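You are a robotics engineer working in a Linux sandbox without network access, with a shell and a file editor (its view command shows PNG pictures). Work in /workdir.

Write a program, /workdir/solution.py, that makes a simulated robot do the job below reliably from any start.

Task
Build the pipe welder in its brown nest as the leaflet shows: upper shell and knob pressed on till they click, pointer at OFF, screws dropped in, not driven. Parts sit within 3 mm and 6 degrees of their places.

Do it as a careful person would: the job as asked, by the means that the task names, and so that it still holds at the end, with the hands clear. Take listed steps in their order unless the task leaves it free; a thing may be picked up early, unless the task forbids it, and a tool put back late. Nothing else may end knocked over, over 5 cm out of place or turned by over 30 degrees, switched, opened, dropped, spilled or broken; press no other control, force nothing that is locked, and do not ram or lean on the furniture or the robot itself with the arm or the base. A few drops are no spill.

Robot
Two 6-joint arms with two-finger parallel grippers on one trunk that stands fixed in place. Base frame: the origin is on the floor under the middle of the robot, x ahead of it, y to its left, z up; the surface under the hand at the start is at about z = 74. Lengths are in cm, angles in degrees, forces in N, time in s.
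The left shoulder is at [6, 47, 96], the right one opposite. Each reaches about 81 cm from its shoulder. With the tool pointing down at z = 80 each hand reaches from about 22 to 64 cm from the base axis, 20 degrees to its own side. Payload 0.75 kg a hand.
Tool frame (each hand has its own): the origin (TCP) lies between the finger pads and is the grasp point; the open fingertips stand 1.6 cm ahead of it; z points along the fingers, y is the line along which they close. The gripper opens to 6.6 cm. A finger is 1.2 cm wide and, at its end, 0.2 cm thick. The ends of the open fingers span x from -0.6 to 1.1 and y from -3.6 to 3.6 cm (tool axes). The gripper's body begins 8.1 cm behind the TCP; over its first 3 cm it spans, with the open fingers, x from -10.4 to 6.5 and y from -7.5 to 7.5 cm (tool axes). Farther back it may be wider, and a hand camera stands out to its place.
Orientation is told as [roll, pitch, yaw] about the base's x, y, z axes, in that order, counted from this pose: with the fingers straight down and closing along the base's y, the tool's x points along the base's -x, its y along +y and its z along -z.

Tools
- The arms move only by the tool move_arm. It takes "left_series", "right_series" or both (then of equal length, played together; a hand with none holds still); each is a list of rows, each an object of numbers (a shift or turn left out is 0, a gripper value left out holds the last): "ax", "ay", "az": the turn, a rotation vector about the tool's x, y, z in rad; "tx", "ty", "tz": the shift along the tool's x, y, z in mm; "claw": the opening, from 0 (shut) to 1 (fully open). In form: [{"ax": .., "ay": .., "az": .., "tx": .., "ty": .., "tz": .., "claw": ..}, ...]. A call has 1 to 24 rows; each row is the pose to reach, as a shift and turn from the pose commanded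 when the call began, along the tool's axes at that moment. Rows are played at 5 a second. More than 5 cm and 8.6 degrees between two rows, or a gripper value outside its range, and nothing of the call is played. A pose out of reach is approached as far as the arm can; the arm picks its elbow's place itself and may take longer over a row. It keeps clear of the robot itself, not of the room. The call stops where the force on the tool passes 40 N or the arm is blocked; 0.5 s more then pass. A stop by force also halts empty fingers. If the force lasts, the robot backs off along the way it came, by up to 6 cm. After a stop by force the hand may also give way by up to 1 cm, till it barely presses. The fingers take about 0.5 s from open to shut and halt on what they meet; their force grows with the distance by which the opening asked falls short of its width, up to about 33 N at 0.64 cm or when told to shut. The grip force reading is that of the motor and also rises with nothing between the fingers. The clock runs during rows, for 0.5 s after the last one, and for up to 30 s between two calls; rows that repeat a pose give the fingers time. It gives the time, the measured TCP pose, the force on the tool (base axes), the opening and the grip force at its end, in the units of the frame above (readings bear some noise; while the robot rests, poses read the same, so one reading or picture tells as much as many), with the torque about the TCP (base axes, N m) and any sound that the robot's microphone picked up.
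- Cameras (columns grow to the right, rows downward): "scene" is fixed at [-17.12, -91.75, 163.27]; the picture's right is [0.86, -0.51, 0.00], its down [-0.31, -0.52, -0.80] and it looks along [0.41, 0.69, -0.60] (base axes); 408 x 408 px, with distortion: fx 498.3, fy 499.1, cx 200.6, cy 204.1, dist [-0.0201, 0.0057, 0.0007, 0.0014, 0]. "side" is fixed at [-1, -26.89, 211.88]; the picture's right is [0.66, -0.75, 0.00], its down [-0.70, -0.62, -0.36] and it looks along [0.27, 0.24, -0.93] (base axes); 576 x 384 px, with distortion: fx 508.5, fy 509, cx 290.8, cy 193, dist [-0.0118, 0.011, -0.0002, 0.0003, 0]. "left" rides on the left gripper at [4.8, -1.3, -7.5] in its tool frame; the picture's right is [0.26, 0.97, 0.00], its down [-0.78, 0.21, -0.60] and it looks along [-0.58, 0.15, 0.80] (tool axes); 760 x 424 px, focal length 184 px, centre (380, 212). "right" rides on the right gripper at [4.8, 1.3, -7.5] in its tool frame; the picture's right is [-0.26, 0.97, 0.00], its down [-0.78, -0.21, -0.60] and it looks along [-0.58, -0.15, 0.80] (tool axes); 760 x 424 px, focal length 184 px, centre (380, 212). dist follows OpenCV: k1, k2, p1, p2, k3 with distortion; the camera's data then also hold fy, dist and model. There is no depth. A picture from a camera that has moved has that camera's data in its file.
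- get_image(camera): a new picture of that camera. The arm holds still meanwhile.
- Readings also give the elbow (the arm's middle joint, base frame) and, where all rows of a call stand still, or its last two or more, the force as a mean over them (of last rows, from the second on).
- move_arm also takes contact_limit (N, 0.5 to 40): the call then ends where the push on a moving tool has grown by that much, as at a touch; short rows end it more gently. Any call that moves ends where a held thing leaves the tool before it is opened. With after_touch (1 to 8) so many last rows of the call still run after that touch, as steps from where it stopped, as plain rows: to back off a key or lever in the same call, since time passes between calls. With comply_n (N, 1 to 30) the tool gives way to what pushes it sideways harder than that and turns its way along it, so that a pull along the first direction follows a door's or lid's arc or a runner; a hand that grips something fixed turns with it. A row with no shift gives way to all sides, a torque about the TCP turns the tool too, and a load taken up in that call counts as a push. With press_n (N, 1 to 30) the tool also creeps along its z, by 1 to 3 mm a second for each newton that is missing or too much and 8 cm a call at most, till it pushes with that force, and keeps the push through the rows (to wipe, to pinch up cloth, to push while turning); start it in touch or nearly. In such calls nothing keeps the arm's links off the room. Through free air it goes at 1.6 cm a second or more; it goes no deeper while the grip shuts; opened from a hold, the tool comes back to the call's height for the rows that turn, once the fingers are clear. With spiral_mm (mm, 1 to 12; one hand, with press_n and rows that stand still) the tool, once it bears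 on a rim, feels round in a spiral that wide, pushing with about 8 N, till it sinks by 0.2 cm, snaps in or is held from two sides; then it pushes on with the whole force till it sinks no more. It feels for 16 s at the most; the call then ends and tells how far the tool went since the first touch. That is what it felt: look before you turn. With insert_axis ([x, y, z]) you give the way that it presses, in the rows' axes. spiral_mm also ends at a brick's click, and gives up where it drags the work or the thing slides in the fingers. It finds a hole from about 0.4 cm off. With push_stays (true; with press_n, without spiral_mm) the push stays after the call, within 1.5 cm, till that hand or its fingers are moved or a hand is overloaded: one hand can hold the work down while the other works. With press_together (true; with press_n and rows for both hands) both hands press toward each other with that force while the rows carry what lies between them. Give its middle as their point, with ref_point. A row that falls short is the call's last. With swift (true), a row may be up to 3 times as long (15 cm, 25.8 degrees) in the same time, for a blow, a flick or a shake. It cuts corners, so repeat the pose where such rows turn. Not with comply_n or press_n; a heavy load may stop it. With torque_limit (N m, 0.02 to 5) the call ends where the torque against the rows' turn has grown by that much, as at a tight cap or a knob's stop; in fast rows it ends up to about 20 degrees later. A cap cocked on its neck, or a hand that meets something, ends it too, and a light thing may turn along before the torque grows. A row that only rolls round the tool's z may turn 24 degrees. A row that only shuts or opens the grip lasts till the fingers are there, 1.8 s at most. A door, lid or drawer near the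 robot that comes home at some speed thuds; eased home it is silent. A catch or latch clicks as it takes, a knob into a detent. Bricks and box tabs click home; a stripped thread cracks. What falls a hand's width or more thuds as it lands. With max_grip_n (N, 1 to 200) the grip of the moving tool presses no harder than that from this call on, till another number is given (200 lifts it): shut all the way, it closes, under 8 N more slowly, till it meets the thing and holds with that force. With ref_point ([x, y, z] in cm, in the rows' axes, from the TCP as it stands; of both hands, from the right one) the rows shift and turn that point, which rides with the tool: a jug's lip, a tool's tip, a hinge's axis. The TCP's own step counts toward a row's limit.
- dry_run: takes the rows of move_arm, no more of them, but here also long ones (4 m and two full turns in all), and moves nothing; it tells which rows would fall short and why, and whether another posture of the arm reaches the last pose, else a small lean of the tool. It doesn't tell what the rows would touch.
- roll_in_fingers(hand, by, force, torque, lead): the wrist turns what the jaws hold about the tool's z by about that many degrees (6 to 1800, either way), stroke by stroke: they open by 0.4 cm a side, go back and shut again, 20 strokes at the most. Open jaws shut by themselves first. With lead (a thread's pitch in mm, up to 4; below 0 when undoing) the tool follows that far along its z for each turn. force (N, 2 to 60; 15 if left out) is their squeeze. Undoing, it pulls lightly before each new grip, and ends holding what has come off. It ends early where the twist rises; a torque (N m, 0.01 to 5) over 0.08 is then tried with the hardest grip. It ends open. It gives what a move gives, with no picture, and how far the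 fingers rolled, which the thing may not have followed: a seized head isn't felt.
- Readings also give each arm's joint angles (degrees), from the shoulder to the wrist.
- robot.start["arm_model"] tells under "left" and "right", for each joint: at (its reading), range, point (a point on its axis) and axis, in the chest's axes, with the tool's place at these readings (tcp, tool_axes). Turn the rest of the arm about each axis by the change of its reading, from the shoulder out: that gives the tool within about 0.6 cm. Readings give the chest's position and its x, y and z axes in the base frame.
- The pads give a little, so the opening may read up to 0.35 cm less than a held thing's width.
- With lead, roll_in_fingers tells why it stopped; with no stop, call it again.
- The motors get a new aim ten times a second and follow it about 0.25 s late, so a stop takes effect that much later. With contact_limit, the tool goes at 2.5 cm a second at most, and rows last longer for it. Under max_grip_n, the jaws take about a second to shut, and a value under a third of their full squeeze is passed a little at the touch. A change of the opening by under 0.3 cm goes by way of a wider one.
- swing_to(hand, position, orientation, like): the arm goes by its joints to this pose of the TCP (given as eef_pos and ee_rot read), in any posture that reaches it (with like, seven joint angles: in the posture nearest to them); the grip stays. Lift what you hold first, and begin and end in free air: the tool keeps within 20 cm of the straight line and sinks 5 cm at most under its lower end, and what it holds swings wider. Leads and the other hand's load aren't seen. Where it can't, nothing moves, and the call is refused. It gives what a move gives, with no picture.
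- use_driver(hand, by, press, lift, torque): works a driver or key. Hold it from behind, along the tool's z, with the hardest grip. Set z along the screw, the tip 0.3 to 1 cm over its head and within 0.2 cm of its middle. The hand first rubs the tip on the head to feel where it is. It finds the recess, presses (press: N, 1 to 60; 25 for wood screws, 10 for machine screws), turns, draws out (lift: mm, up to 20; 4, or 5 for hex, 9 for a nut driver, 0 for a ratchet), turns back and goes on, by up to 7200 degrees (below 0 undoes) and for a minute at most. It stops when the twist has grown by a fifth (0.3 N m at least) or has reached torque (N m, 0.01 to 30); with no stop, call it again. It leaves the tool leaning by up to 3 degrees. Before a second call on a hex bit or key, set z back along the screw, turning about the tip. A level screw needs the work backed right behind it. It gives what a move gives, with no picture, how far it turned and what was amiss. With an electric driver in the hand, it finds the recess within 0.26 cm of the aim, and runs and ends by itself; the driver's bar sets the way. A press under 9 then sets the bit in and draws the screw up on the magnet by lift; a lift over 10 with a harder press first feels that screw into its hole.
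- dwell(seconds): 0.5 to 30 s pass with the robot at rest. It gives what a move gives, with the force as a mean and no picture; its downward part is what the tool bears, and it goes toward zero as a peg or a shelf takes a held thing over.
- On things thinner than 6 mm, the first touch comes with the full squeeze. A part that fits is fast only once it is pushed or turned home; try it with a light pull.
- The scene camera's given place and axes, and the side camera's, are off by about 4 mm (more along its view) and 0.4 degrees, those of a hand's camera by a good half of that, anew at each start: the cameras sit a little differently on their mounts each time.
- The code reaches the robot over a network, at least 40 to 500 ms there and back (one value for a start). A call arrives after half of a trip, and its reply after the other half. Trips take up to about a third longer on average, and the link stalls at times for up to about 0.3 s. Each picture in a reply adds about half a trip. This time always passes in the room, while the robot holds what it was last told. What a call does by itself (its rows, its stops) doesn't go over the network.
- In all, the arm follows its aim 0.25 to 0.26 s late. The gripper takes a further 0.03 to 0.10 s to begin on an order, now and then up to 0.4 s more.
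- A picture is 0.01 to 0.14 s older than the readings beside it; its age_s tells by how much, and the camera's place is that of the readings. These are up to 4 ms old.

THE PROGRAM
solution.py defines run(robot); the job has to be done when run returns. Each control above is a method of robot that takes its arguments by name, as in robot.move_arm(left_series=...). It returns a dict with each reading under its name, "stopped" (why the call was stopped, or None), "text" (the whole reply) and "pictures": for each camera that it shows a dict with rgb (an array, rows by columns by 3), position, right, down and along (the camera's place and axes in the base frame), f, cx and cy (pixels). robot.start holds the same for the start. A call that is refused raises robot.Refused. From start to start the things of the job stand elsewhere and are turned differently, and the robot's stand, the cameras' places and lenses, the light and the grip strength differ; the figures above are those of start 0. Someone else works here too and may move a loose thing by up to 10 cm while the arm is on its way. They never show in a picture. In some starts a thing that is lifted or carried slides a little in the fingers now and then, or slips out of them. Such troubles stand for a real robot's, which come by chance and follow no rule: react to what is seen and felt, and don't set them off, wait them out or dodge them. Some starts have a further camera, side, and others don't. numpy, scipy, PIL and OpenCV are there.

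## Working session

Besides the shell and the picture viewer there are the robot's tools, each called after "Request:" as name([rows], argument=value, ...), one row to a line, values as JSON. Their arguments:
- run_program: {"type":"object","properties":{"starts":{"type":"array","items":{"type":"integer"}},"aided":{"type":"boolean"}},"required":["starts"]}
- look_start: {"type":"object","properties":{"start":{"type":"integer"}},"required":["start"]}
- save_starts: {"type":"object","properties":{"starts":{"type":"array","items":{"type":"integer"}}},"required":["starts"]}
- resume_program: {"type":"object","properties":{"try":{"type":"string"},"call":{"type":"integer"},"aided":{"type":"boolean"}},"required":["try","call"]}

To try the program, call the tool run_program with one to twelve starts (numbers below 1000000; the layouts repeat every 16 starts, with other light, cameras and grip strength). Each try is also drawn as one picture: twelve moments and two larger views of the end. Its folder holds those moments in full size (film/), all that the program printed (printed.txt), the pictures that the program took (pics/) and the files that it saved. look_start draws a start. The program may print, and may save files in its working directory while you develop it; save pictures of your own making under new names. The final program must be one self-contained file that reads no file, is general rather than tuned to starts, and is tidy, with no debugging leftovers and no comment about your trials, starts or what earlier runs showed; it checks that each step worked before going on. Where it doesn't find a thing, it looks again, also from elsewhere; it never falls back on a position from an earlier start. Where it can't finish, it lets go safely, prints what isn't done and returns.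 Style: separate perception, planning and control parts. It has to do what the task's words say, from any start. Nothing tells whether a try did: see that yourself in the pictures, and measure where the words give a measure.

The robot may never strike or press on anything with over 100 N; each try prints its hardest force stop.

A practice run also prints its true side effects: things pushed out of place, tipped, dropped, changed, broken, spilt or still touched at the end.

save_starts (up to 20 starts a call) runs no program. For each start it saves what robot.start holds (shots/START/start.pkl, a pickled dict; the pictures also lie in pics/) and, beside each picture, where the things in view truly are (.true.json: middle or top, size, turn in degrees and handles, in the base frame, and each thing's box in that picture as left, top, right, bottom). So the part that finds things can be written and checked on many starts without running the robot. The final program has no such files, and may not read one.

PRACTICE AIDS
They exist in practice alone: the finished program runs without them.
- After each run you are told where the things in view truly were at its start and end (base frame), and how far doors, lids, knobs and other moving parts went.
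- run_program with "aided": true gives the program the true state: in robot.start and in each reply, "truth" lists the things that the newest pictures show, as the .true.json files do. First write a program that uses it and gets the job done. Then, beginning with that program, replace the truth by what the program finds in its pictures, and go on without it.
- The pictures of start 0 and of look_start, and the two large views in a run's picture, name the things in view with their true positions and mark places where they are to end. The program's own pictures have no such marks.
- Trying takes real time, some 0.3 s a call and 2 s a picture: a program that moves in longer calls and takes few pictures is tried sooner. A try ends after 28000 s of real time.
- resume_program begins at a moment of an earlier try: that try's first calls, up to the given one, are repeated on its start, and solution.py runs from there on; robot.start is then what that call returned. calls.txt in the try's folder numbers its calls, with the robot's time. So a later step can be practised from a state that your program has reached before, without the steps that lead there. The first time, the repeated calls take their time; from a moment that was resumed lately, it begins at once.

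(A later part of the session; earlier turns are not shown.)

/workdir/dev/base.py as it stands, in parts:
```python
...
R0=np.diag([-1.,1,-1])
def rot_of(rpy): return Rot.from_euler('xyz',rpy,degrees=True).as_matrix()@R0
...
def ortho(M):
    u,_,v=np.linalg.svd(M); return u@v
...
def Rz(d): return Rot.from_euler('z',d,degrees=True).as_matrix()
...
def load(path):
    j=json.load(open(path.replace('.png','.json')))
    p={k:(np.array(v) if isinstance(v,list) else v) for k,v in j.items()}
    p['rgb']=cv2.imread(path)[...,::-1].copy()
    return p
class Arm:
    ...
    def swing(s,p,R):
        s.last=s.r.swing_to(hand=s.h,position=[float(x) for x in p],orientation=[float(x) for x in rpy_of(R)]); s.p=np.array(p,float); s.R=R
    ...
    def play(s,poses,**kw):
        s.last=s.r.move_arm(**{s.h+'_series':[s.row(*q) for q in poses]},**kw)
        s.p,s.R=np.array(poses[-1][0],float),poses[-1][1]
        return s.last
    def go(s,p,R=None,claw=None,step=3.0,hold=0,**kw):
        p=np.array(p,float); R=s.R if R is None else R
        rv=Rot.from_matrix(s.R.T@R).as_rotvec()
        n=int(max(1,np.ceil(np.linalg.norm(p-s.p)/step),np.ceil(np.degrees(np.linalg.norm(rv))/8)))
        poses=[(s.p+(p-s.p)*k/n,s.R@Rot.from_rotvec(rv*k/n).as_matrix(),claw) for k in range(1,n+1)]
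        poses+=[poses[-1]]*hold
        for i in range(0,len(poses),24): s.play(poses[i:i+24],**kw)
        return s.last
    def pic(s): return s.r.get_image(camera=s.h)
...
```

View /workdir/v/leaflet.png

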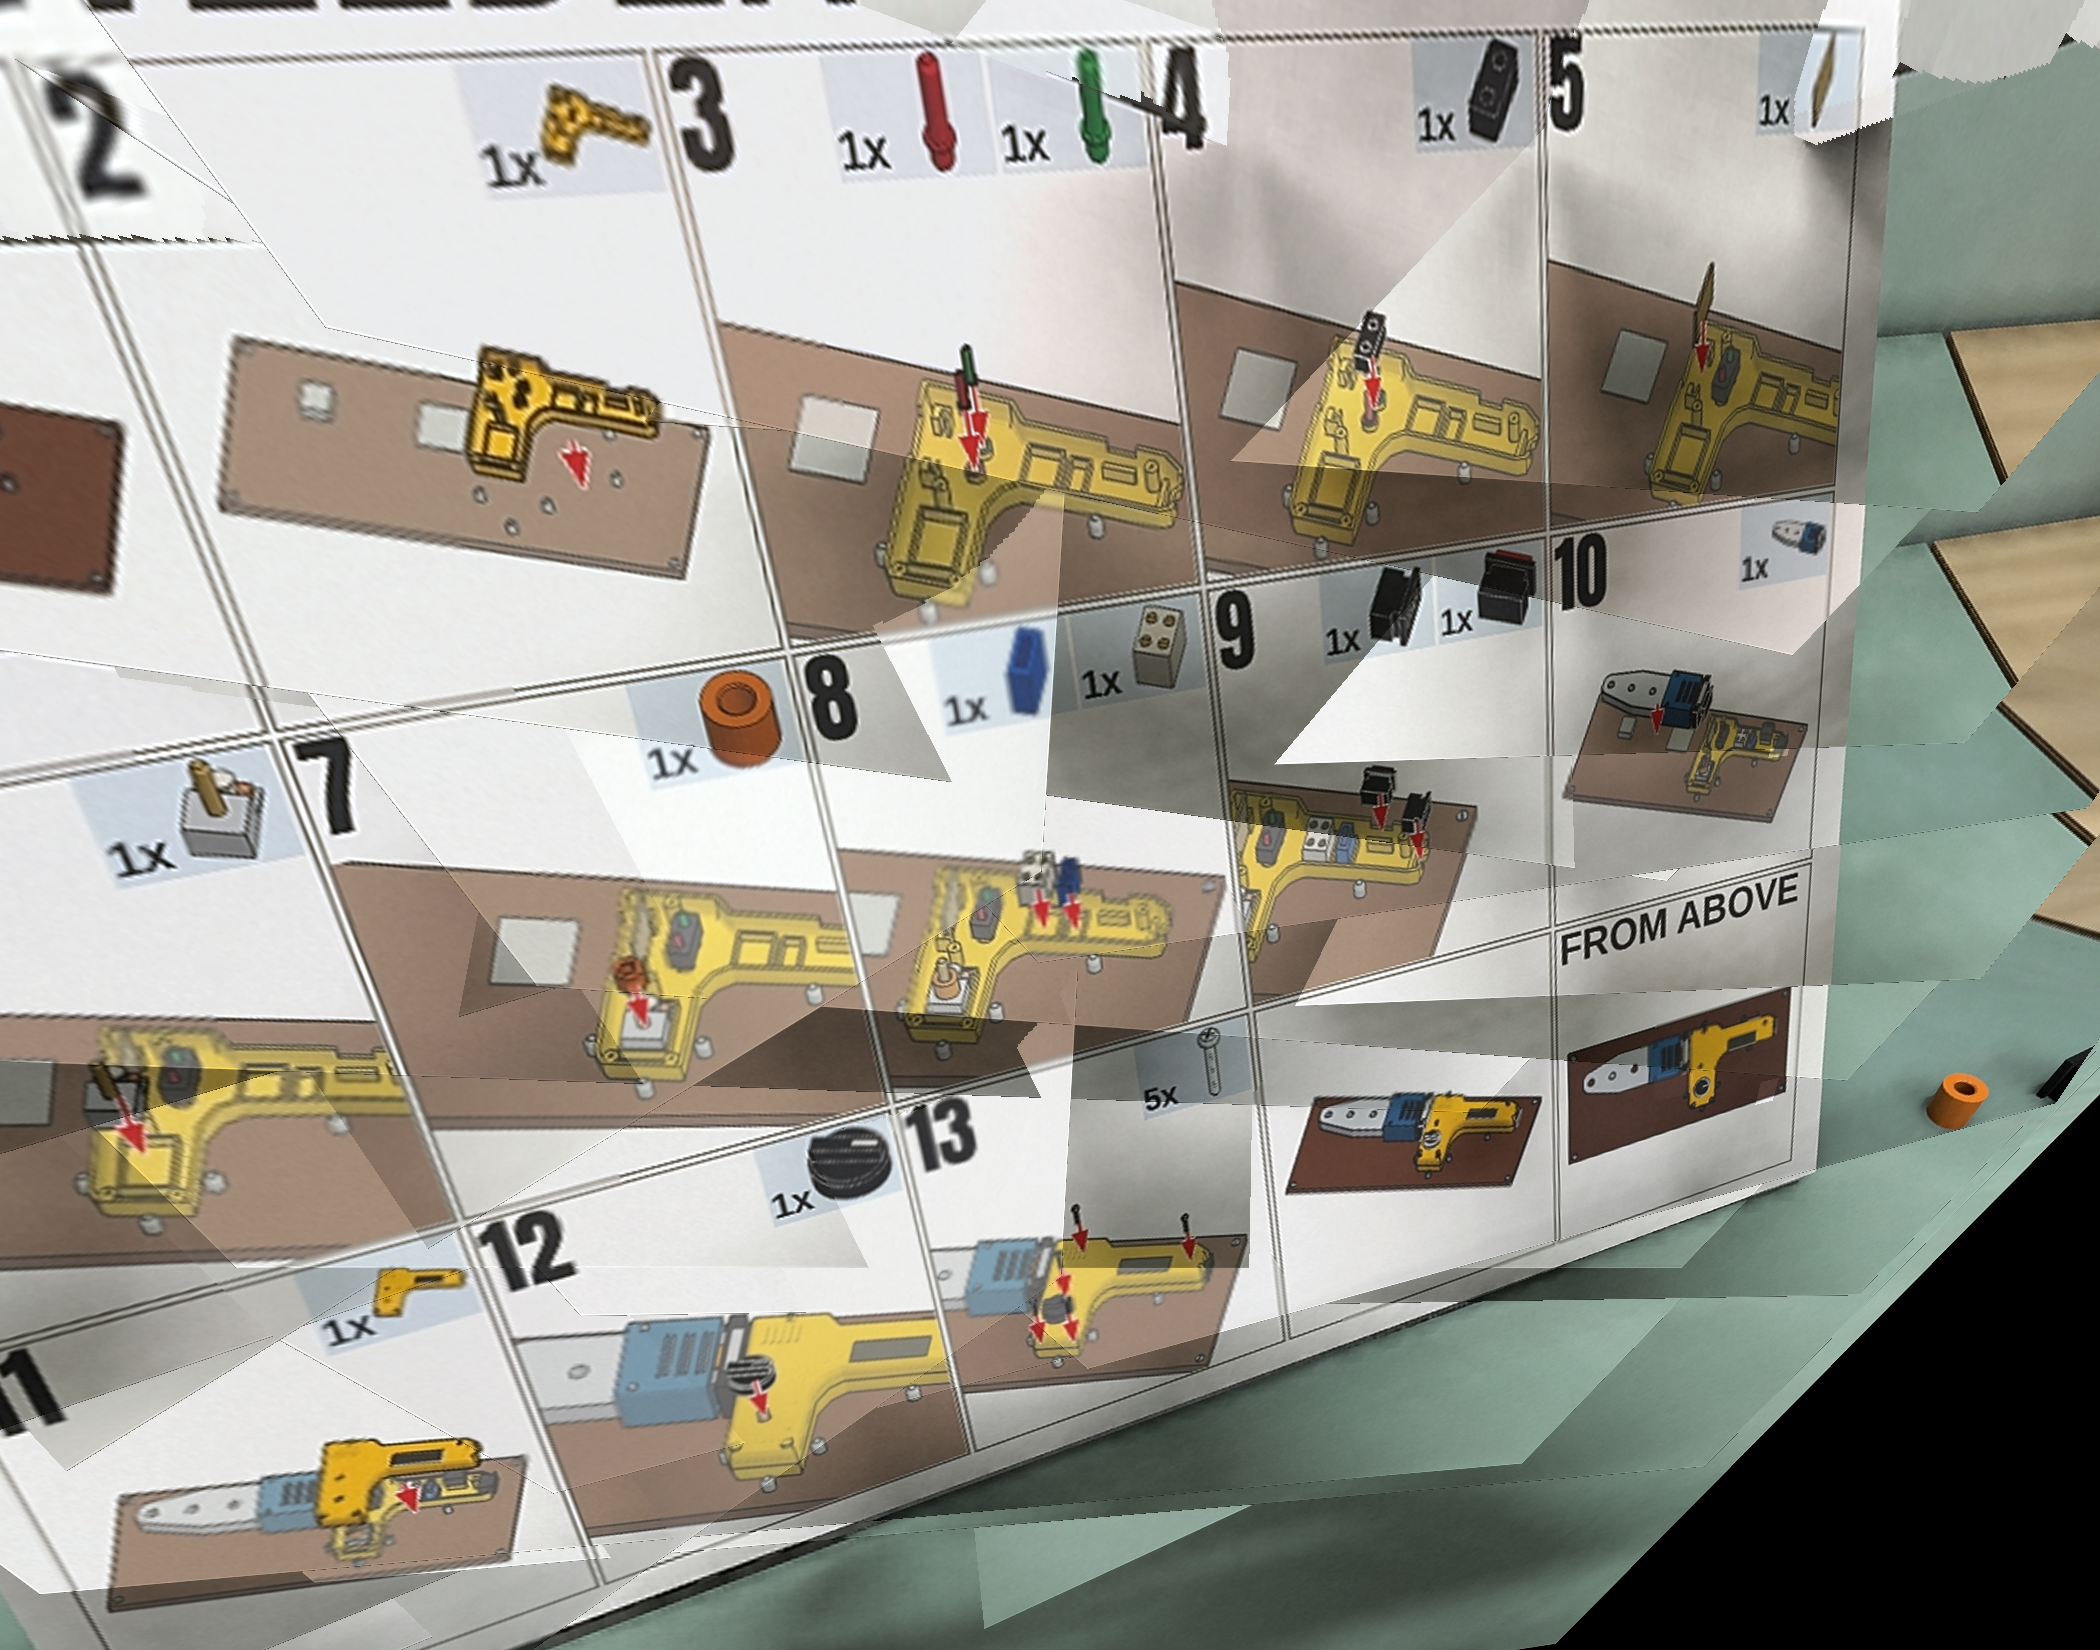

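```bash
cd /workdir
cat > solution.py <<'EOF'
import sys; sys.path.insert(0,'/workdir/dev')
from base import *
def run(robot):
    t0=time.time()
    L,R=Arm(robot,'left'),Arm(robot,'right')
    L.swing([30,35,100],R0)
    log=[]
    def rec(tag): log.append((tag,R.p.copy(),R.R.copy(),{k:v for k,v in R.last.items() if k!='pictures'}))
    R.swing([42,-8,90],R0); rec('swing')
    for k in range(3): R.last=robot.dwell(seconds=1); rec('dwell')
    for k in range(2): R.go(R.p); rec('null')
    for ax in (2,0,1):
        for sg,n in ((1,12),(-1,20),(1,8)):
            for k in range(n):
                R.go(R.p+np.eye(3)[ax]*0.2*sg); rec(f'ax{ax}')
    print(time.time()-t0)
    rng=np.random.default_rng(0)
    for k in range(40):
        R.go(np.array([42,-8,90])+rng.uniform(-4,4,3),Rot.from_rotvec(rng.normal(0,.1,3)).as_matrix()@R0); rec('rand')
        R.last=robot.dwell(seconds=.5); rec('rand2')
    print(time.time()-t0)
    R.pic();R.pic();R.pic()
    print(time.time()-t0)
    pickle.dump((robot.start['arm_model'],log),open('log.pkl','wb'))
EOF
```

```text
(no output)
```

Request:
run_program(starts=[0])

```text
start 0: the program ran to its end; ended at 219 s after 210 calls; force stops 0; side effects: none; picture: runs/006_start0/film.png
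truly, at the start (base frame, cm): lower shell middle [32.2, 34.4, 74.9], turned -92.0 degrees; heater unit middle [55.9, 24.5, 75.8], turned 88.0 degrees; green indicator middle [47.7, -21.6, 76.2], turned -90.0 degrees; red indicator middle [47.7, -26.2, 76.2], turned -90.0 degrees; lamp keeper middle [28.6, -10.1, 74.6], turned -45.0 degrees; shaft bush middle [42.8, -27.2, 74.6], turned -102.0 degrees; dial thermostat middle [55.0, -13.7, 76.1], turned -174.0 degrees; terminal block middle [63.6, -31.3, 75.0], turned 81.0 degrees; blue capacitor middle [35.0, -38.5, 75.0], turned -126.0 degrees; rocker switch middle [41.3, -18.4, 74.8], turned -116.0 degrees; mains inlet middle [60.5, -11.7, 74.8], turned 171.0 degrees; mica shield middle [58.4, -33.0, 76.0], turned -90.0 degrees; upper shell middle [34.9, -28.7, 74.9], turned -90.0 degrees; pointer knob middle [52.2, -37.9, 75.4], turned 94.0 degrees; leaflet middle [74.7, 7.3, 87.3], turned -87.0 degrees
truly, at the end (base frame, cm): lower shell middle [32.2, 34.4, 74.9], turned -92.0 degrees; heater unit middle [55.9, 24.5, 75.8], turned 88.0 degrees; green indicator middle [47.7, -21.6, 76.2], turned -90.0 degrees; red indicator middle [47.7, -26.2, 76.2], turned -90.0 degrees; lamp keeper middle [28.6, -10.1, 74.6], turned -45.0 degrees; shaft bush middle [42.8, -27.2, 74.6], turned -102.0 degrees; dial thermostat middle [55.0, -13.7, 76.1], turned -174.0 degrees; terminal block middle [63.6, -31.3, 75.0], turned 81.0 degrees; blue capacitor middle [35.0, -38.5, 75.0], turned -126.0 degrees; rocker switch middle [41.3, -18.4, 74.8], turned -116.0 degrees; mains inlet middle [60.5, -11.7, 74.8], turned 171.0 degrees; mica shield middle [58.4, -33.0, 76.0], turned -90.0 degrees; upper shell middle [34.9,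 -28.7, 74.9], turned -90.0 degrees; pointer knob middle [52.2, -37.9, 75.4], turned 94.0 degrees; leaflet middle [74.7, 7.3, 87.3], turned -87.0 degrees
85.69528937339783
157.44343376159668
160.16314363479614
```

```bash
cd /workdir; cat >> dev/base.py <<'EOF'
class Kin:
    IDX=[0,1,3,4,5,6]
    def __init__(s,m,chest=(0,0,96.)):
        s.at=np.array(m['at'])[s.IDX]; s.pt=np.array(m['point'])[s.IDX]+chest; a=np.array(m['axis'])[s.IDX]; s.ax=a/np.linalg.norm(a,axis=1)[:,None]
        s.tcp=np.array(m['tcp'])+chest; s.R=ortho(np.array(m['tool_axes']).T)
    def fk(s,q):
        R=np.eye(3); t=np.zeros(3); A=[];P=[]
        for i in range(6):
            A.append(R@s.ax[i]); P.append(R@s.pt[i]+t)
            Q=Rot.from_rotvec(s.ax[i]*np.radians(q[i]-s.at[i])).as_matrix()
            t=R@(s.pt[i]-Q@s.pt[i])+t; R=R@Q
        p=R@s.tcp+t; A=np.array(A);P=np.array(P)
        return p,R@s.R,np.vstack([np.cross(A,p-P).T,A.T])
    def ik(s,p,R,q):
        q=np.array(q,float)
        for _ in range(30):
            p0,Rr,J=s.fk(q); e=np.r_[p-p0,Rot.from_matrix(R@Rr.T).as_rotvec()]
            d=np.linalg.solve(J,e); q+=np.degrees(d)*min(1,.3/max(1e-9,abs(d).max()))
            if abs(d).max()<1e-7: break
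        return q
EOF
cat > dev/an1.py <<'EOF'
import sys; sys.path.insert(0,'/workdir/dev')
from base import *
np.set_printoptions(precision=2,suppress=True,linewidth=200)
m,log=pickle.load(open('runs/006_start0/log.pkl','rb'))
K=Kin(m['right'],np.array([-0.02,0.04,96]))
for i,(tag,p,R,r) in enumerate(log):
    q=np.array(r['right_joint angles'])[K.IDX]; pm=np.array(r['right_eef_pos']); Rm=rot_of(r['right_ee_rot'])
    qc=K.ik(p,R,q); qm=K.ik(pm,Rm,q)
    if i<6 or (i<126 and i%2) or (126<=i<156): print(tag,p,pm-p,'dq',q-qc,'F',np.array(r['right_contact_force']), (qm-q) if i%10==1 else '')
EOF
python3 dev/an1.py
```

```text
swing [42. -8. 90.] [-0.3  -0.49 -0.75] dq [-0.03  0.2   1.   -0.04  0.17  0.01] F [-5.  -7.  -0.1] 
dwell [42. -8. 90.] [-0.27 -0.44 -0.75] dq [-0.03  0.3   0.9  -0.04  0.07  0.01] F [-4.7 -5.4  0.4] [-0.07 -0.04  0.09  0.02  0.02 -0.12]
dwell [42. -8. 90.] [-0.26 -0.42 -0.75] dq [-0.03  0.3   0.9  -0.04  0.07  0.01] F [-4.7 -5.9  0.4] 
dwell [42. -8. 90.] [-0.24 -0.39 -0.75] dq [-0.03  0.4   0.8  -0.04  0.07  0.01] F [-4.9 -4.4 -0.1] 
null [42. -8. 90.] [-0.24 -0.38 -0.75] dq [-0.03  0.4   0.8  -0.04  0.07  0.01] F [-3.6 -4.   0.2] 
null [42. -8. 90.] [-0.23 -0.37 -0.75] dq [-0.03  0.4   0.8  -0.04  0.07  0.01] F [-2.7 -4.8  0. ] 
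ax2 [42.  -8.  90.4] [-0.27 -0.38 -1.14] dq [-0.03  0.58  1.17 -0.04 -0.37  0.01] F [-5.5 -6.  -1.3] 
ax2 [42.  -8.  90.8] [-0.22 -0.35 -1.21] dq [-0.03  0.74  1.05 -0.04 -0.41  0.01] F [-4.7 -5.1 -1.4] 
ax2 [42.  -8.  91.2] [-0.21 -0.35 -1.39] dq [-0.03  0.9   1.04 -0.04 -0.46 -0.09] F [-2.8 -2.6 -1.4] [-0.05 -0.03  0.11  0.02 -0.07 -0.1 ]
ax2 [42.  -8.  91.6] [-0.3  -0.44 -1.69] dq [-0.03  1.04  1.45 -0.04 -0.52 -0.09] F [-2.2 -3.8 -1.9] 
ax2 [42. -8. 92.] [-0.25 -0.35 -1.68] dq [-0.03  1.18  1.18 -0.04 -0.58 -0.09] F [-1.1 -0.5 -2.4] 
ax2 [42.  -8.  92.4] [-0.22 -0.31 -1.62] dq [-0.03  1.3   0.83 -0.04 -0.26 -0.09] F [-3.  -2.9 -2.8] 
ax2 [42. -8. 92.] [-0.11 -0.19 -1.2 ] dq [-0.03  1.18  0.28 -0.04  0.02 -0.09] F [4.  4.5 0.5] 
ax2 [42.  -8.  91.6] [-0.05 -0.14 -0.95] dq [-0.03  0.94  0.05 -0.04  0.08 -0.09] F [3.6 4.3 1.3] [-0.02 -0.01  0.11  0.   -0.12 -0.06]
ax2 [42.  -8.  91.2] [-0.08 -0.14 -0.81] dq [-0.03  0.8   0.04 -0.04  0.14 -0.09] F [2.1 2.3 1.6] 
ax2 [42.  -8.  90.8] [-0.06 -0.16 -0.69] dq [-0.03  0.74  0.15 -0.04  0.09 -0.09] F [1.8 3.  1.5] 
ax2 [42.  -8.  90.4] [-0.12 -0.18 -0.68] dq [-0.03  0.58  0.37 -0.04 -0.07 -0.09] F [2.9 3.  1.6] 
ax2 [42. -8. 90.] [-0.07 -0.13 -0.41] dq [-0.03  0.4   0.1  -0.04  0.07 -0.09] F [1.2 1.5 2.1] 
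ax2 [42.  -8.  89.6] [-0.05 -0.14 -0.33] dq [ 0.07  0.22  0.26 -0.04  0.   -0.09] F [1.8 1.2 2.8] [-0.14 -0.03  0.05  0.05 -0.07 -0.09]
ax2 [42.  -8.  89.2] [-0.1  -0.16 -0.43] dq [ 0.07  0.33  0.33 -0.04  0.03 -0.09] F [0.9 1.7 1.5] 
ax2 [42.  -8.  88.8] [-0.09 -0.16 -0.38] dq [ 0.07  0.22  0.31 -0.04 -0.06 -0.08] F [1.6 0.9 2.9] 
ax2 [42.  -8.  88.4] [-0.02 -0.07 -0.39] dq [ 0.07  0.41  0.01 -0.04 -0.05 -0.08] F [ 0.6 -0.3  2. ] 
ax2 [42.  -8.  88.8] [-0.13 -0.19 -0.85] dq [ 0.07  0.62  0.51 -0.04 -0.36 -0.08] F [-3.6 -3.8  0.1] 
ax2 [42.  -8.  89.2] [-0.23 -0.3  -1.23] dq [ 0.07  0.83  0.93 -0.04 -0.47 -0.09] F [-0.7 -1.6 -0.3] [-0.1  -0.07  0.13  0.01 -0.13 -0.04]
ax2 [42.  -8.  89.6] [-0.33 -0.39 -1.51] dq [-0.03  1.02  1.06 -0.04 -0.4  -0.09] F [-2.6 -3.5 -1.8] 
ax2 [42. -8. 90.] [-0.3  -0.38 -1.62] dq [-0.03  1.2   1.   -0.04 -0.43 -0.09] F [-2.9 -3.1 -3. ] 
ax0 [42.4 -8.  90. ] [-0.48 -0.17 -1.07] dq [ 0.28  0.54  1.09 -0.04 -0.36  0.03] F [-5.8 -5.3 -1.4] 
ax0 [42.8 -8.  90. ] [-0.42 -0.14 -0.78] dq [ 0.3   0.27  1.02 -0.04 -0.41  0.04] F [-7.5 -6.7 -0.7] 
ax0 [43.2 -8.  90. ] [-0.43 -0.16 -0.76] dq [ 0.3   0.17  1.18 -0.04 -0.37  0.05] F [-6.7 -7.6 -1.2] [-0.07 -0.08  0.12 -0.01 -0.1  -0.01]
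ax0 [43.6 -8.  90. ] [-0.38 -0.15 -0.78] dq [ 0.31  0.26  0.88 -0.04 -0.26  0.06] F [-6.2 -7.6 -2. ] 
ax0 [44. -8. 90.] [-0.42 -0.09 -0.8 ] dq [ 0.31  0.32  0.93 -0.04 -0.27  0.06] F [-6.9 -7.1 -1.3] 
ax0 [44.4 -8.  90. ] [-0.42 -0.18 -0.81] dq [ 0.31  0.16  1.33 -0.03 -0.41  0.06] F [-6.4 -7.6 -0.9] 
ax0 [44. -8. 90.] [-0.04 -0.18 -0.93] dq [-0.09  0.92  0.13 -0.04  0.03 -0.24] F [4.  4.2 1.9] 
ax0 [43.6 -8.  90. ] [-0.06 -0.36 -1.68] dq [-0.19  1.66  0.28 -0.04 -0.06 -0.34] F [7.1 7.2 1. ] [-0.04 -0.05  0.04  0.05 -0.03 -0.1 ]
ax0 [43.2 -8.  90. ] [-0.11 -0.42 -2.15] dq [-0.2   2.17  0.18 -0.04  0.03 -0.35] F [ 8.5  8.8 -0.2] 
ax0 [42.8 -8.  90. ] [-0.06 -0.41 -2.04] dq [-0.2   2.17  0.02 -0.04  0.09 -0.36] F [ 9.   8.7 -0.6] 
ax0 [42.4 -8.  90. ] [-0.06 -0.3  -2.04] dq [-0.12  2.34 -0.21 -0.04  0.24 -0.37] F [ 8.7  7.9 -1.2] 
ax0 [42. -8. 90.] [-0.06 -0.46 -2.05] dq [-0.23  2.1   0.2  -0.04 -0.03 -0.39] F [ 8.3  7.9 -0.2] 
ax0 [41.6 -8.  90. ] [-0.05 -0.39 -1.97] dq [-0.15  2.05  0.15 -0.04 -0.02 -0.4 ] F [ 8.5  8.5 -1.2] [-0.1  -0.    0.03  0.05 -0.02 -0.07]
ax0 [41.2 -8.  90. ] [-0.19 -0.38 -1.95] dq [-0.07  1.97  0.32 -0.04 -0.02 -0.33] F [ 7.7  8.6 -0.5] 
ax0 [40.8 -8.  90. ] [-0.21 -0.35 -1.97] dq [ 0.    1.99  0.33 -0.04 -0.04 -0.25] F [ 7.7  7.9 -1.3] 
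ax0 [40.4 -8.  90. ] [-0.17 -0.42 -1.93] dq [-0.13  1.89  0.46 -0.04 -0.07 -0.28] F [ 7.4  8.  -0.9] 
ax0 [40.8 -8.  90. ] [-0.45 -0.3  -1.66] dq [ 0.2   1.19  1.03 -0.04 -0.34  0.05] F [-2.7 -2.6 -1.7] 
ax0 [41.2 -8.  90. ] [-0.48 -0.23 -1.21] dq [ 0.33  0.57  1.32 -0.04 -0.52  0.07] F [-3.9 -5.6 -1.3] [-0.08  0.05 -0.07 -0.03  0.06 -0.02]
ax0 [41.6 -8.  90. ] [-0.38 -0.22 -0.77] dq [ 0.25  0.25  1.05 -0.04 -0.42 -0.  ] F [-6.8 -6.9 -1.6] 
ax0 [42. -8. 90.] [-0.4  -0.21 -0.82] dq [ 0.17  0.2   1.2  -0.04 -0.43 -0.09] F [-6.2 -6.2 -0.7] 
ax1 [42.  -7.6 90. ] [-0.14 -0.4  -0.82] dq [-0.12  0.29  0.99 -0.04 -0.4  -0.38] F [-6.3 -7.  -1.4] 
ax1 [42.  -7.2 90. ] [-0.17 -0.37 -0.79] dq [-0.11  0.26  1.11 -0.04 -0.39 -0.27] F [-6.8 -7.9 -1.1] 
ax1 [42.  -6.8 90. ] [-0.09 -0.39 -0.85] dq [-0.1   0.4   0.98 -0.04 -0.41 -0.35] F [-7.3 -7.6 -0.9] [-0.1  -0.12  0.14  0.01 -0.08 -0.04]
ax1 [42.  -6.4 90. ] [-0.16 -0.3  -0.79] dq [-0.08  0.33  0.9  -0.04 -0.25 -0.23] F [-6.8 -8.4  0.1] 
ax1 [42. -6. 90.] [-0.09 -0.38 -0.87] dq [-0.16  0.33  0.96 -0.04 -0.41 -0.31] F [-6.8 -7.5 -0.4] 
ax1 [42.  -5.6 90. ] [-0.04 -0.46 -0.82] dq [-0.23  0.2   1.18 -0.04 -0.4  -0.39] F [-6.7 -8.8 -0.9] 
ax1 [42. -6. 90.] [-0.04 -0.05 -0.84] dq [ 0.04  1.03 -0.34 -0.04  0.19 -0.11] F [3.4 3.4 2.2] 
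ax1 [42.  -6.4 90. ] [-0.37 -0.05 -1.77] dq [ 0.32  1.83  0.1  -0.04  0.05  0.07] F [7.6 7.9 0.8] [-0.05 -0.   -0.    0.01  0.02 -0.01]
ax1 [42.  -6.8 90. ] [-0.41 -0.09 -2.12] dq [ 0.3   2.3   0.08 -0.04  0.09  0.05] F [ 9.4 10.  -1.1] 
ax1 [42.  -7.2 90. ] [-0.41 -0.09 -2.15] dq [ 0.29  2.16  0.21 -0.04 -0.09  0.03] F [ 8.5  9.6 -0.5] 
ax1 [42.  -7.6 90. ] [-0.43 -0.15 -2.12] dq [ 0.28  2.09  0.29 -0.04 -0.1   0.02] F [ 8.4  8.9 -1.3] 
ax1 [42. -8. 90.] [-0.37 -0.19 -2.13] dq [ 0.27  2.1   0.4  -0.04 -0.13  0.01] F [ 7.6  8.4 -0.8] 
ax1 [42.  -8.4 90. ] [-0.35 -0.17 -2.05] dq [ 0.16  2.1   0.25 -0.04 -0.08  0.01] F [ 8.   8.7 -0.5] [-0.01 -0.11  0.18  0.04 -0.16 -0.08]
ax1 [42.  -8.8 90. ] [-0.39 -0.12 -2.06] dq [ 0.26  2.18  0.14 -0.04 -0.04  0.01] F [ 8.   8.5 -1.1] 
ax1 [42.  -9.2 90. ] [-0.39 -0.08 -1.91] dq [ 0.26  2.14 -0.04 -0.04  0.18  0.11] F [ 8.   8.9 -1.1] 
ax1 [42.  -9.6 90. ] [-0.42 -0.12 -1.93] dq [ 0.27  1.99  0.3  -0.04 -0.02  0.01] F [ 7.9  7.1 -1.3] 
ax1 [42.  -9.2 90. ] [-0.32 -0.43 -1.74] dq [-0.04  1.34  1.06 -0.04 -0.42 -0.29] F [-3.  -2.5 -2.2] 
ax1 [42.  -8.8 90. ] [-0.14 -0.47 -1.12] dq [-0.14  0.68  1.04 -0.04 -0.44 -0.39] F [-4.3 -5.6 -1.6] [-0.11 -0.09  0.11  0.06 -0.02 -0.07]
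ax1 [42.  -8.4 90. ] [-0.12 -0.38 -0.84] dq [-0.14  0.4   0.95 -0.04 -0.38 -0.29] F [-7.1 -6.7 -0.4] 
ax1 [42. -8. 90.] [-0.14 -0.46 -0.82] dq [-0.23  0.2   1.2  -0.04 -0.43 -0.39] F [-5.5 -7.  -0.3] 
rand [43.1  -9.84 86.33] [-0.3  -0.14 -1.12] dq [ 0.15  1.33 -0.24  0.02  0.59  0.54] F [ 3.8  4.7 -0.9] 
rand2 [43.1  -9.84 86.33] [-0.32 -0.15 -1.21] dq [ 0.15  1.33 -0.04  0.02  0.29  0.24] F [4.2 3.7 0.9] 
rand [42.85 -6.16 90.35] [-0.48 -0.03 -0.78] dq [ 0.25  0.32  0.92  0.33 -0.19 -0.19] F [-6.2 -8.1 -1.4] 
rand2 [42.85 -6.16 90.35] [-0.42 -0.04 -0.74] dq [ 0.25  0.42  0.62  0.23  0.01 -0.09] F [-7.4 -9.5 -0.8] 
rand [ 44.86 -11.73  91.84] [-0.18 -0.19 -1.84] dq [ 0.17  2.08 -0.01 -0.32  0.21  0.17] F [ 9.1  9.1 -1.1] 
rand2 [ 44.86 -11.73  91.84] [-0.21 -0.18 -1.86] dq [ 0.17  1.98  0.19 -0.22  0.11  0.17] F [ 8.7  7.6 -0.8] [-0.06 -0.01 -0.04 -0.01  0.01 -0.06]
rand [40.4  -8.62 86.23] [-0.27 -0.41 -1.77] dq [ 0.07  2.08 -0.25 -0.31  0.59  0.23] F [ 5.7  6.1 -1.8] 
rand2 [40.4  -8.62 86.23] [-0.3  -0.4  -1.77] dq [ 0.07  1.98 -0.05 -0.11  0.39  0.23] F [ 5.8  6.6 -2. ] 
rand [42.92 -8.93 93.98] [-0.24 -0.33 -0.78] dq [-0.09 -0.02  1.5   0.37 -0.51  0.05] F [-6.3 -7.4 -0.5] 
rand2 [42.92 -8.93 93.98] [-0.18 -0.35 -0.7 ] dq [-0.09  0.18  1.1   0.17 -0.11  0.05] F [-5.7 -7.5 -2.8] 
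rand [43.51 -8.89 87.08] [-0.14 -0.27 -0.25] dq [ 0.16 -0.18  0.8  -0.57 -0.15  0.22] F [1.6 0.7 2. ] 
rand2 [43.51 -8.89 87.08] [-0.18 -0.27 -0.35] dq [ 0.16 -0.08  0.9  -0.47 -0.25  0.22] F [-0.5 -0.1  2.1] 
rand [41.89 -4.88 93.47] [-0.44 -0.58 -2.57] dq [-0.16  2.01  1.05  0.33  0.25  0.05] F [ 0.8  1.  -3.3] 
rand2 [41.89 -4.88 93.47] [-0.39 -0.54 -2.49] dq [-0.16  2.01  0.95  0.33  0.25  0.05] F [ 1.4  1.  -2.6] 
rand [42.75 -9.3  89.13] [-0.37 -0.2  -0.73] dq [ 0.16  0.01  1.34 -0.02 -0.52  0.3 ] F [-7.3 -7.2  0.8] 
rand2 [42.75 -9.3  89.13] [-0.36 -0.18 -0.75] dq [ 0.16  0.31  0.94 -0.02 -0.22  0.2 ] F [-3.  -3.3  0. ] [-0.04 -0.    0.06  0.04  0.02 -0.01]
rand [38.67 -5.34 92.3 ] [-0.51 -0.1  -2.37] dq [ 0.24  2.13  0.78  0.38 -0.24 -0.11] F [ 0.6  0.7 -3.4] 
rand2 [38.67 -5.34 92.3 ] [-0.46 -0.14 -2.28] dq [ 0.24  2.13  0.58  0.28 -0.14 -0.01] F [-0.9  0.2 -2.6] 
rand [ 40.69 -10.8   89.6 ] [-0.19 -0.19 -1.68] dq [ 0.24  2.17 -0.55 -0.32  0.79  0.26] F [ 6.4  6.  -0.4] 
rand2 [ 40.69 -10.8   89.6 ] [-0.23 -0.22 -1.77] dq [ 0.24  2.07 -0.15 -0.32  0.39  0.26] F [ 5.7  6.  -0.6] 
rand [ 41.24 -10.41  86.73] [-0.4  -0.29 -0.73] dq [ 0.16  0.12  1.27 -0.06 -0.57 -0.03] F [-5.4 -6.   0.6] 
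rand2 [ 41.24 -10.41  86.73] [-0.37 -0.24 -0.69] dq [ 0.16  0.22  1.07 -0.06 -0.37 -0.03] F [-5.1 -5.6 -0.3] 
rand [39.6  -4.46 88.92] [-0.32 -0.23 -0.89] dq [ 0.03  0.01  1.74  0.28 -0.84  0.1 ] F [-8.1 -9.5 -1.2] 
rand2 [39.6  -4.46 88.92] [-0.26 -0.23 -0.84] dq [ 0.03  0.11  1.44  0.18 -0.74  0.1 ] F [-6.8 -9.8 -1.4] 
rand [41.52 -4.36 90.  ] [ 0.01 -0.37 -2.3 ] dq [-0.02  2.66 -0.65 -0.66  0.43  0.03] F [10.7 12.3 -0.1] 
rand2 [41.52 -4.36 90.  ] [-0.08 -0.34 -2.27] dq [-0.02  2.56 -0.35 -0.36  0.23  0.03] F [ 9.4 10.1 -0.3] [-0.01 -0.17  0.25 -0.05 -0.11 -0.1 ]
rand [45.59 -8.32 92.06] [-0.1  -0.32 -2.09] dq [ 0.    2.25 -0.22 -0.29  0.51  0.26] F [ 8.8  7.  -0.5] 
rand2 [45.59 -8.32 92.06] [-0.14 -0.35 -2.13] dq [ 0.    2.15 -0.02 -0.29  0.41  0.26] F [ 9.1  7.2 -0.7] 
rand [41.32 -6.12 91.69] [-0.52 -0.04 -0.8 ] dq [ 0.4   0.16  1.29  0.03 -0.42  0.29] F [-5.9 -6.5 -1. ] 
rand2 [41.32 -6.12 91.69] [-0.45 -0.12 -0.8 ] dq [ 0.4   0.16  1.19 -0.07 -0.42  0.29] F [-4.2 -4.6 -0.1] 
```

```bash
cd /workdir; cat > dev/an2.py <<'EOF'
import sys; sys.path.insert(0,'/workdir/dev')
from base import *
np.set_printoptions(precision=3,suppress=True,linewidth=200)
m,log=pickle.load(open('runs/006_start0/log.pkl','rb'))
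K=Kin(m['right'],np.array([-0.02,0.04,96]))
T=[];D=[];E=[]
for i,(tag,p,R,r) in enumerate(log):
    q=np.array(r['right_joint angles'])[K.IDX]; pm=np.array(r['right_eef_pos']); Rm=rot_of(r['right_ee_rot'])
    qc=K.ik(p,R,q); qm=K.ik(pm,Rm,q); pf,Rf,J=K.fk(q); J[:3]/=100
    T.append(J.T@np.r_[r['right_contact_force'],r['right_moment']]); D.append(qm-qc); E.append(np.r_[pf-pm,np.degrees(Rot.from_matrix(Rf@Rm.T).as_rotvec())])
T=np.array(T);D=np.array(D);E=np.array(E)
print('fk err',E.mean(0),E.std(0))
for j in range(6):
    c=np.polyfit(D[:,j],T[:,j],1); print(j,'kp',c[0]*57.3,'zero at',-c[1]/c[0],'res Nm',np.std(T[:,j]-np.polyval(c,D[:,j])),'range',np.percentile(D[:,j],[2,98]))
print(K.pt,K.ax,K.tcp)
print(np.linalg.norm(np.diff(K.pt,axis=0),axis=1),np.linalg.norm(K.tcp-K.pt[4]))
for s in range(16):
    st=pickle.load(open(f'shots/{s}/start.pkl','rb')); mm=st['arm_model']['right']
    print(s,st['chest position'],mm['point'][1],st['left_eef_pos'],st['right_eef_pos'],st['pictures']['right']['f'],st['pictures']['left']['f'],st['pictures']['right']['cx'],st['pictures']['right']['rgb'].shape,'dist' in st['pictures']['right'],st['pictures']['scene']['position'],st['pictures']['scene']['rgb'].shape,st['pictures']['scene']['f'])
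EOF
python3 dev/an2.py
```

```text
fk err [-0.021  0.039  0.002 -0.015  0.006  0.001] [0.028 0.027 0.031 0.049 0.05  0.052]
0 kp 7.401010448991498 zero at 0.4795060837487552 res Nm 0.28736746913554845 range [-0.254  1.027]
1 kp -11.016985351257166 zero at 1.9213923696687554 res Nm 0.7927643745430434 range [-3.505  2.232]
2 kp 25.218256860866457 zero at 1.2403521239750273 res Nm 2.0269138624941427 range [-0.16   7.156]
3 kp 2.172581969056143 zero at 0.06081726617403168 res Nm 0.11705517181494193 range [-1.158  0.377]
4 kp -30.619965182541026 zero at -0.5978950159977939 res Nm 1.5387306559191027 range [-3.814  0.406]
5 kp 0.3861813699535153 zero at 0.19467808482062748 res Nm 0.023217822817243248 range [-0.467  1.331]
[[  5.98 -46.96  91.19]
 [  5.98 -46.96  96.  ]
 [ 11.55 -37.34 124.5 ]
 [ 21.49 -20.17 126.97]
 [ 26.46 -11.58 128.21]
 [ 26.38 -11.72 117.73]] [[ 0.     0.     1.   ]
 [-0.865  0.501  0.   ]
 [-0.865  0.501  0.   ]
 [ 0.497  0.859  0.124]
 [-0.865  0.501  0.   ]
 [-0.008 -0.014 -1.   ]] [ 26.31 -11.85 108.24]
[ 4.81  30.591 19.993 10.001 10.481] 19.972388440043932
0 [-0.02, 0.04, 96.0] [6.0, -47.0, 0.0] [37.77, 17.82, 99.97] [26.33, -11.89, 108.22] 183.9 183.9 380.0 (424, 760, 3) False [-17.12 -91.75 163.27] (408, 408, 3) 498.3
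1 [0.01, -0.0, 95.99] [6.0, -47.0, 0.0] [34.12, 8.83, 99.88] [39.43, -26.9, 104.23] 183.9 183.9 380.0 (424, 760, 3) False [ 74.17  98.56 160.25] (408, 408, 3) 516.6
2 [0.0, 0.0, 95.99] [6.0, -47.0, 0.0] [31.67, 15.73, 104.72] [31.74, -15.29, 105.26] 183.9 183.9 380.0 (424, 760, 3) False [   9.6  -123.73  110.98] (408, 408, 3) 540.5
3 [-0.01, 0.0, 96.0] [6.0, -47.0, 0.0] [39.22, 25.84, 98.55] [27.34, -9.33, 105.43] 183.9 183.9 380.0 (424, 760, 3) False [ 65.11 -89.03 170.27] (408, 408, 3) 540.5
4 [-0.02, -0.01, 95.98] [6.0, -47.0, 0.0] [28.02, 6.95, 105.86] [31.74, -15.4, 102.95] 183.9 183.9 380.0 (424, 760, 3) False [  9.91 100.41 158.39] (408, 408, 3) 540.5
5 [0.0, -0.03, 96.0] [6.0, -47.0, 0.0] [34.59, 6.62, 99.94] [35.34, -22.08, 104.72] 183.9 183.9 380.0 (424, 760, 3) False [ 26.9  -65.22 163.62] (408, 408, 3) 446.7
6 [0.0, -0.0, 96.01] [6.0, -47.0, 0.0] [33.87, 9.74, 97.47] [41.45, -22.76, 98.58] 183.9 183.9 380.0 (424, 760, 3) False [ 74.57  78.59 189.18] (408, 408, 3) 540.5
7 [0.01, -0.02, 96.0] [6.0, -47.0, 0.0] [37.9, 17.32, 98.95] [36.31, -20.41, 101.48] 183.9 183.9 380.0 (424, 760, 3) False [  7.15 -85.69 186.75] (408, 408, 3) 520.5
8 [-0.0, 0.0, 96.0] [6.0, -47.0, 0.0] [34.21, 8.49, 97.44] [44.68, -37.88, 105.45] 183.9 183.9 380.0 (424, 760, 3) False [  26.32 -102.95  116.94] (408, 408, 3) 436.1
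9 [-0.0, -0.01, 96.01] [6.0, -47.0, 0.0] [28.45, 4.78, 107.34] [42.41, -37.07, 103.28] 183.9 183.9 380.0 (424, 760, 3) False [ 79.66 -58.14 154.77] (408, 408, 3) 366.7
10 [-0.01, 0.02, 95.98] [6.0, -47.0, 0.0] [33.35, 11.72, 104.93] [33.35, -11.63, 104.66] 183.9 183.9 380.0 (424, 760, 3) False [ 24.09 -73.59 152.71] (408, 408, 3) 398.6
11 [0.01, -0.02, 95.98] [6.0, -47.0, 0.0] [35.16, 0.66, 95.15] [43.29, -36.3, 102.87] 183.9 183.9 380.0 (424, 760, 3) False [ 83.36 -71.56 143.76] (408, 408, 3) 369.5
12 [0.01, -0.01, 96.0] [6.0, -47.0, 0.0] [34.44, 7.64, 103.55] [31.44, -16.02, 105.89] 183.9 183.9 380.0 (424, 760, 3) False [ -0.58 -78.66 136.35] (408, 408, 3) 369.9
13 [-0.0, 0.02, 96.0] [6.0, -47.0, 0.0] [26.68, 11.13, 107.27] [34.05, -9.27, 101.63] 183.9 183.9 380.0 (424, 760, 3) False [ 83.2  -57.72 141.  ] (408, 408, 3) 392.4
14 [-0.01, 0.0, 96.01] [6.0, -47.0, 0.0] [39.23, 14.07, 97.67] [32.41, -13.67, 101.16] 183.9 183.9 380.0 (424, 760, 3) False [  3.77 -65.05 158.55] (408, 408, 3) 392.4
15 [-0.0, 0.01, 96.01] [6.0, -47.0, 0.0] [33.23, 11.91, 104.67] [31.95, -14.97, 101.45] 183.9 183.9 380.0 (424, 760, 3) False [ 32.74  76.41 143.52] (408, 408, 3) 378.5
```

```bash
cd /workdir; sed -i 's/np.array(\[-0.02,0.04,96\])/np.array([0,0,96])/; s/enumerate(log)/enumerate(log[:160])/' dev/an2.py; python3 dev/an2.py | head -7; python3 - <<'EOF'
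import sys; sys.path.insert(0,'/workdir/dev')
from base import *
np.set_printoptions(precision=2,suppress=True,linewidth=200)
m,log=pickle.load(open('runs/006_start0/log.pkl','rb'))
for tag,p,R,r in log[156::2]:
    t=r['text']
    if 'reach' in t or 'short' in t: print(p,r['right_eef_pos'],r['stopped'],[l for l in t.split('\n') if 'reach' in l or 'short' in l], [k for k in r if 'right' not in k and 'left' not in k])
EOF
```

```text
fk err [ 0.    -0.002  0.002 -0.016  0.005 -0.003] [0.029 0.027 0.03  0.049 0.048 0.051]
0 kp 27.6471804207711 zero at 0.09666989677427788 res Nm 0.2731099168151116 range [-0.255  0.297]
1 kp -18.08670952821624 zero at 1.779046126446449 res Nm 0.8438485380866853 range [-0.047  2.302]
2 kp 211.5995191842326 zero at 0.696786157852209 res Nm 1.0284877660245346 range [-0.228  1.463]
3 kp 13.222153580026749 zero at 0.017243010496235497 res Nm 0.10854972937981816 range [-0.398  0.408]
4 kp -205.38741717697982 zero at -0.2028257927365576 res Nm 1.2058831036435536 range [-0.621  0.433]
5 kp 1.2172645120287358 zero at -0.07662545160761965 res Nm 0.02185140943249805 range [-0.473  0.214]
[44.42 -4.61 88.13] [43.82, -4.83, 87.87] None ['right hand out of reach, approached as far as the arm can: row 3 (row 3: the arm is stretched; short by 0.8 cm and 1.0 degrees)'] ['stopped', 'text', 'clock', 'chest position', 'chest axes']
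```

```bash
cd /workdir
cat >> dev/base.py <<'EOF'
def qmeas(K,r,h):
    q=np.array(r[h+'_joint angles'])[K.IDX]; pm=np.array(r[h+'_eef_pos']); Rm=rot_of(r[h+'_ee_rot'])
    p,R,J=K.fk(q); J=J*np.pi/180
    e=np.r_[pm-p,Rot.from_matrix(Rm@R.T).as_rotvec()]
    W=np.r_[[1/.006]*3,[1/np.radians(.04)]*3]
    A=np.vstack([J*W[:,None],np.eye(6)/.03]); return q+np.linalg.lstsq(A,np.r_[e*W,np.zeros(6)],rcond=None)[0]
EOF
cat > solution.py <<'EOF'
import sys; sys.path.insert(0,'/workdir/dev')
from base import *
np.set_printoptions(precision=2,suppress=True,linewidth=200)
def run(robot):
    t0=time.time()
    L,R=Arm(robot,'left'),Arm(robot,'right')
    K=Kin(robot.start['arm_model']['right'])
    L.swing([30,35,100],R0)
    log=[]
    def rec(tag,pic=False):
        qm=qmeas(K,R.last,'right'); qc=K.ik(R.p,R.R,qm)
        log.append((tag,qc,qm,{k:v for k,v in R.last.items() if k!='pictures'},R.pic()['pictures']['right'] if pic else None)); return qc,qm
    def playq(qs): R.play([K.fk(q)[:2] for q in qs])
    R.swing([40,-8,84],Rz(45)@R0); qc,qm=rec('swing')
    d=np.array([.27,1.,.55,.3,.28,.25]); rng=np.random.default_rng(1)
    q0=qc.copy()
    for name,prof in (('d10',[(1-k/10)*1.8*(-1)**k for k in range(11)]),('d16s',[(1-k/8)*1.6*(-1)**k for k in range(9) for _ in (0,1)]),('d6',[(1-k/6)*2.*(-1)**k for k in range(7)]),('d10big',[(1-k/10)*3*(-1)**k for k in range(11)])):
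        for k in range(4):
            q=q0+rng.normal(0,1.5,6)
            playq([q]+[q+a*d for a in prof]); qc,qm=rec(name)
    for j in (4,3,0,2,1):
        rec(f'j{j}',True)
        for sg,n in ((1,5),(-1,7)):
            for k in range(n):
                q=q.copy(); q[j]+=sg*d[j]*.5; playq([q]); rec(f'j{j}',k%2==0)
        q[j]+=d[j]; playq([q])
    print(time.time()-t0)
    pickle.dump((robot.start['arm_model'],log),open('log.pkl','wb'))
EOF
```

```text
(no output)
```

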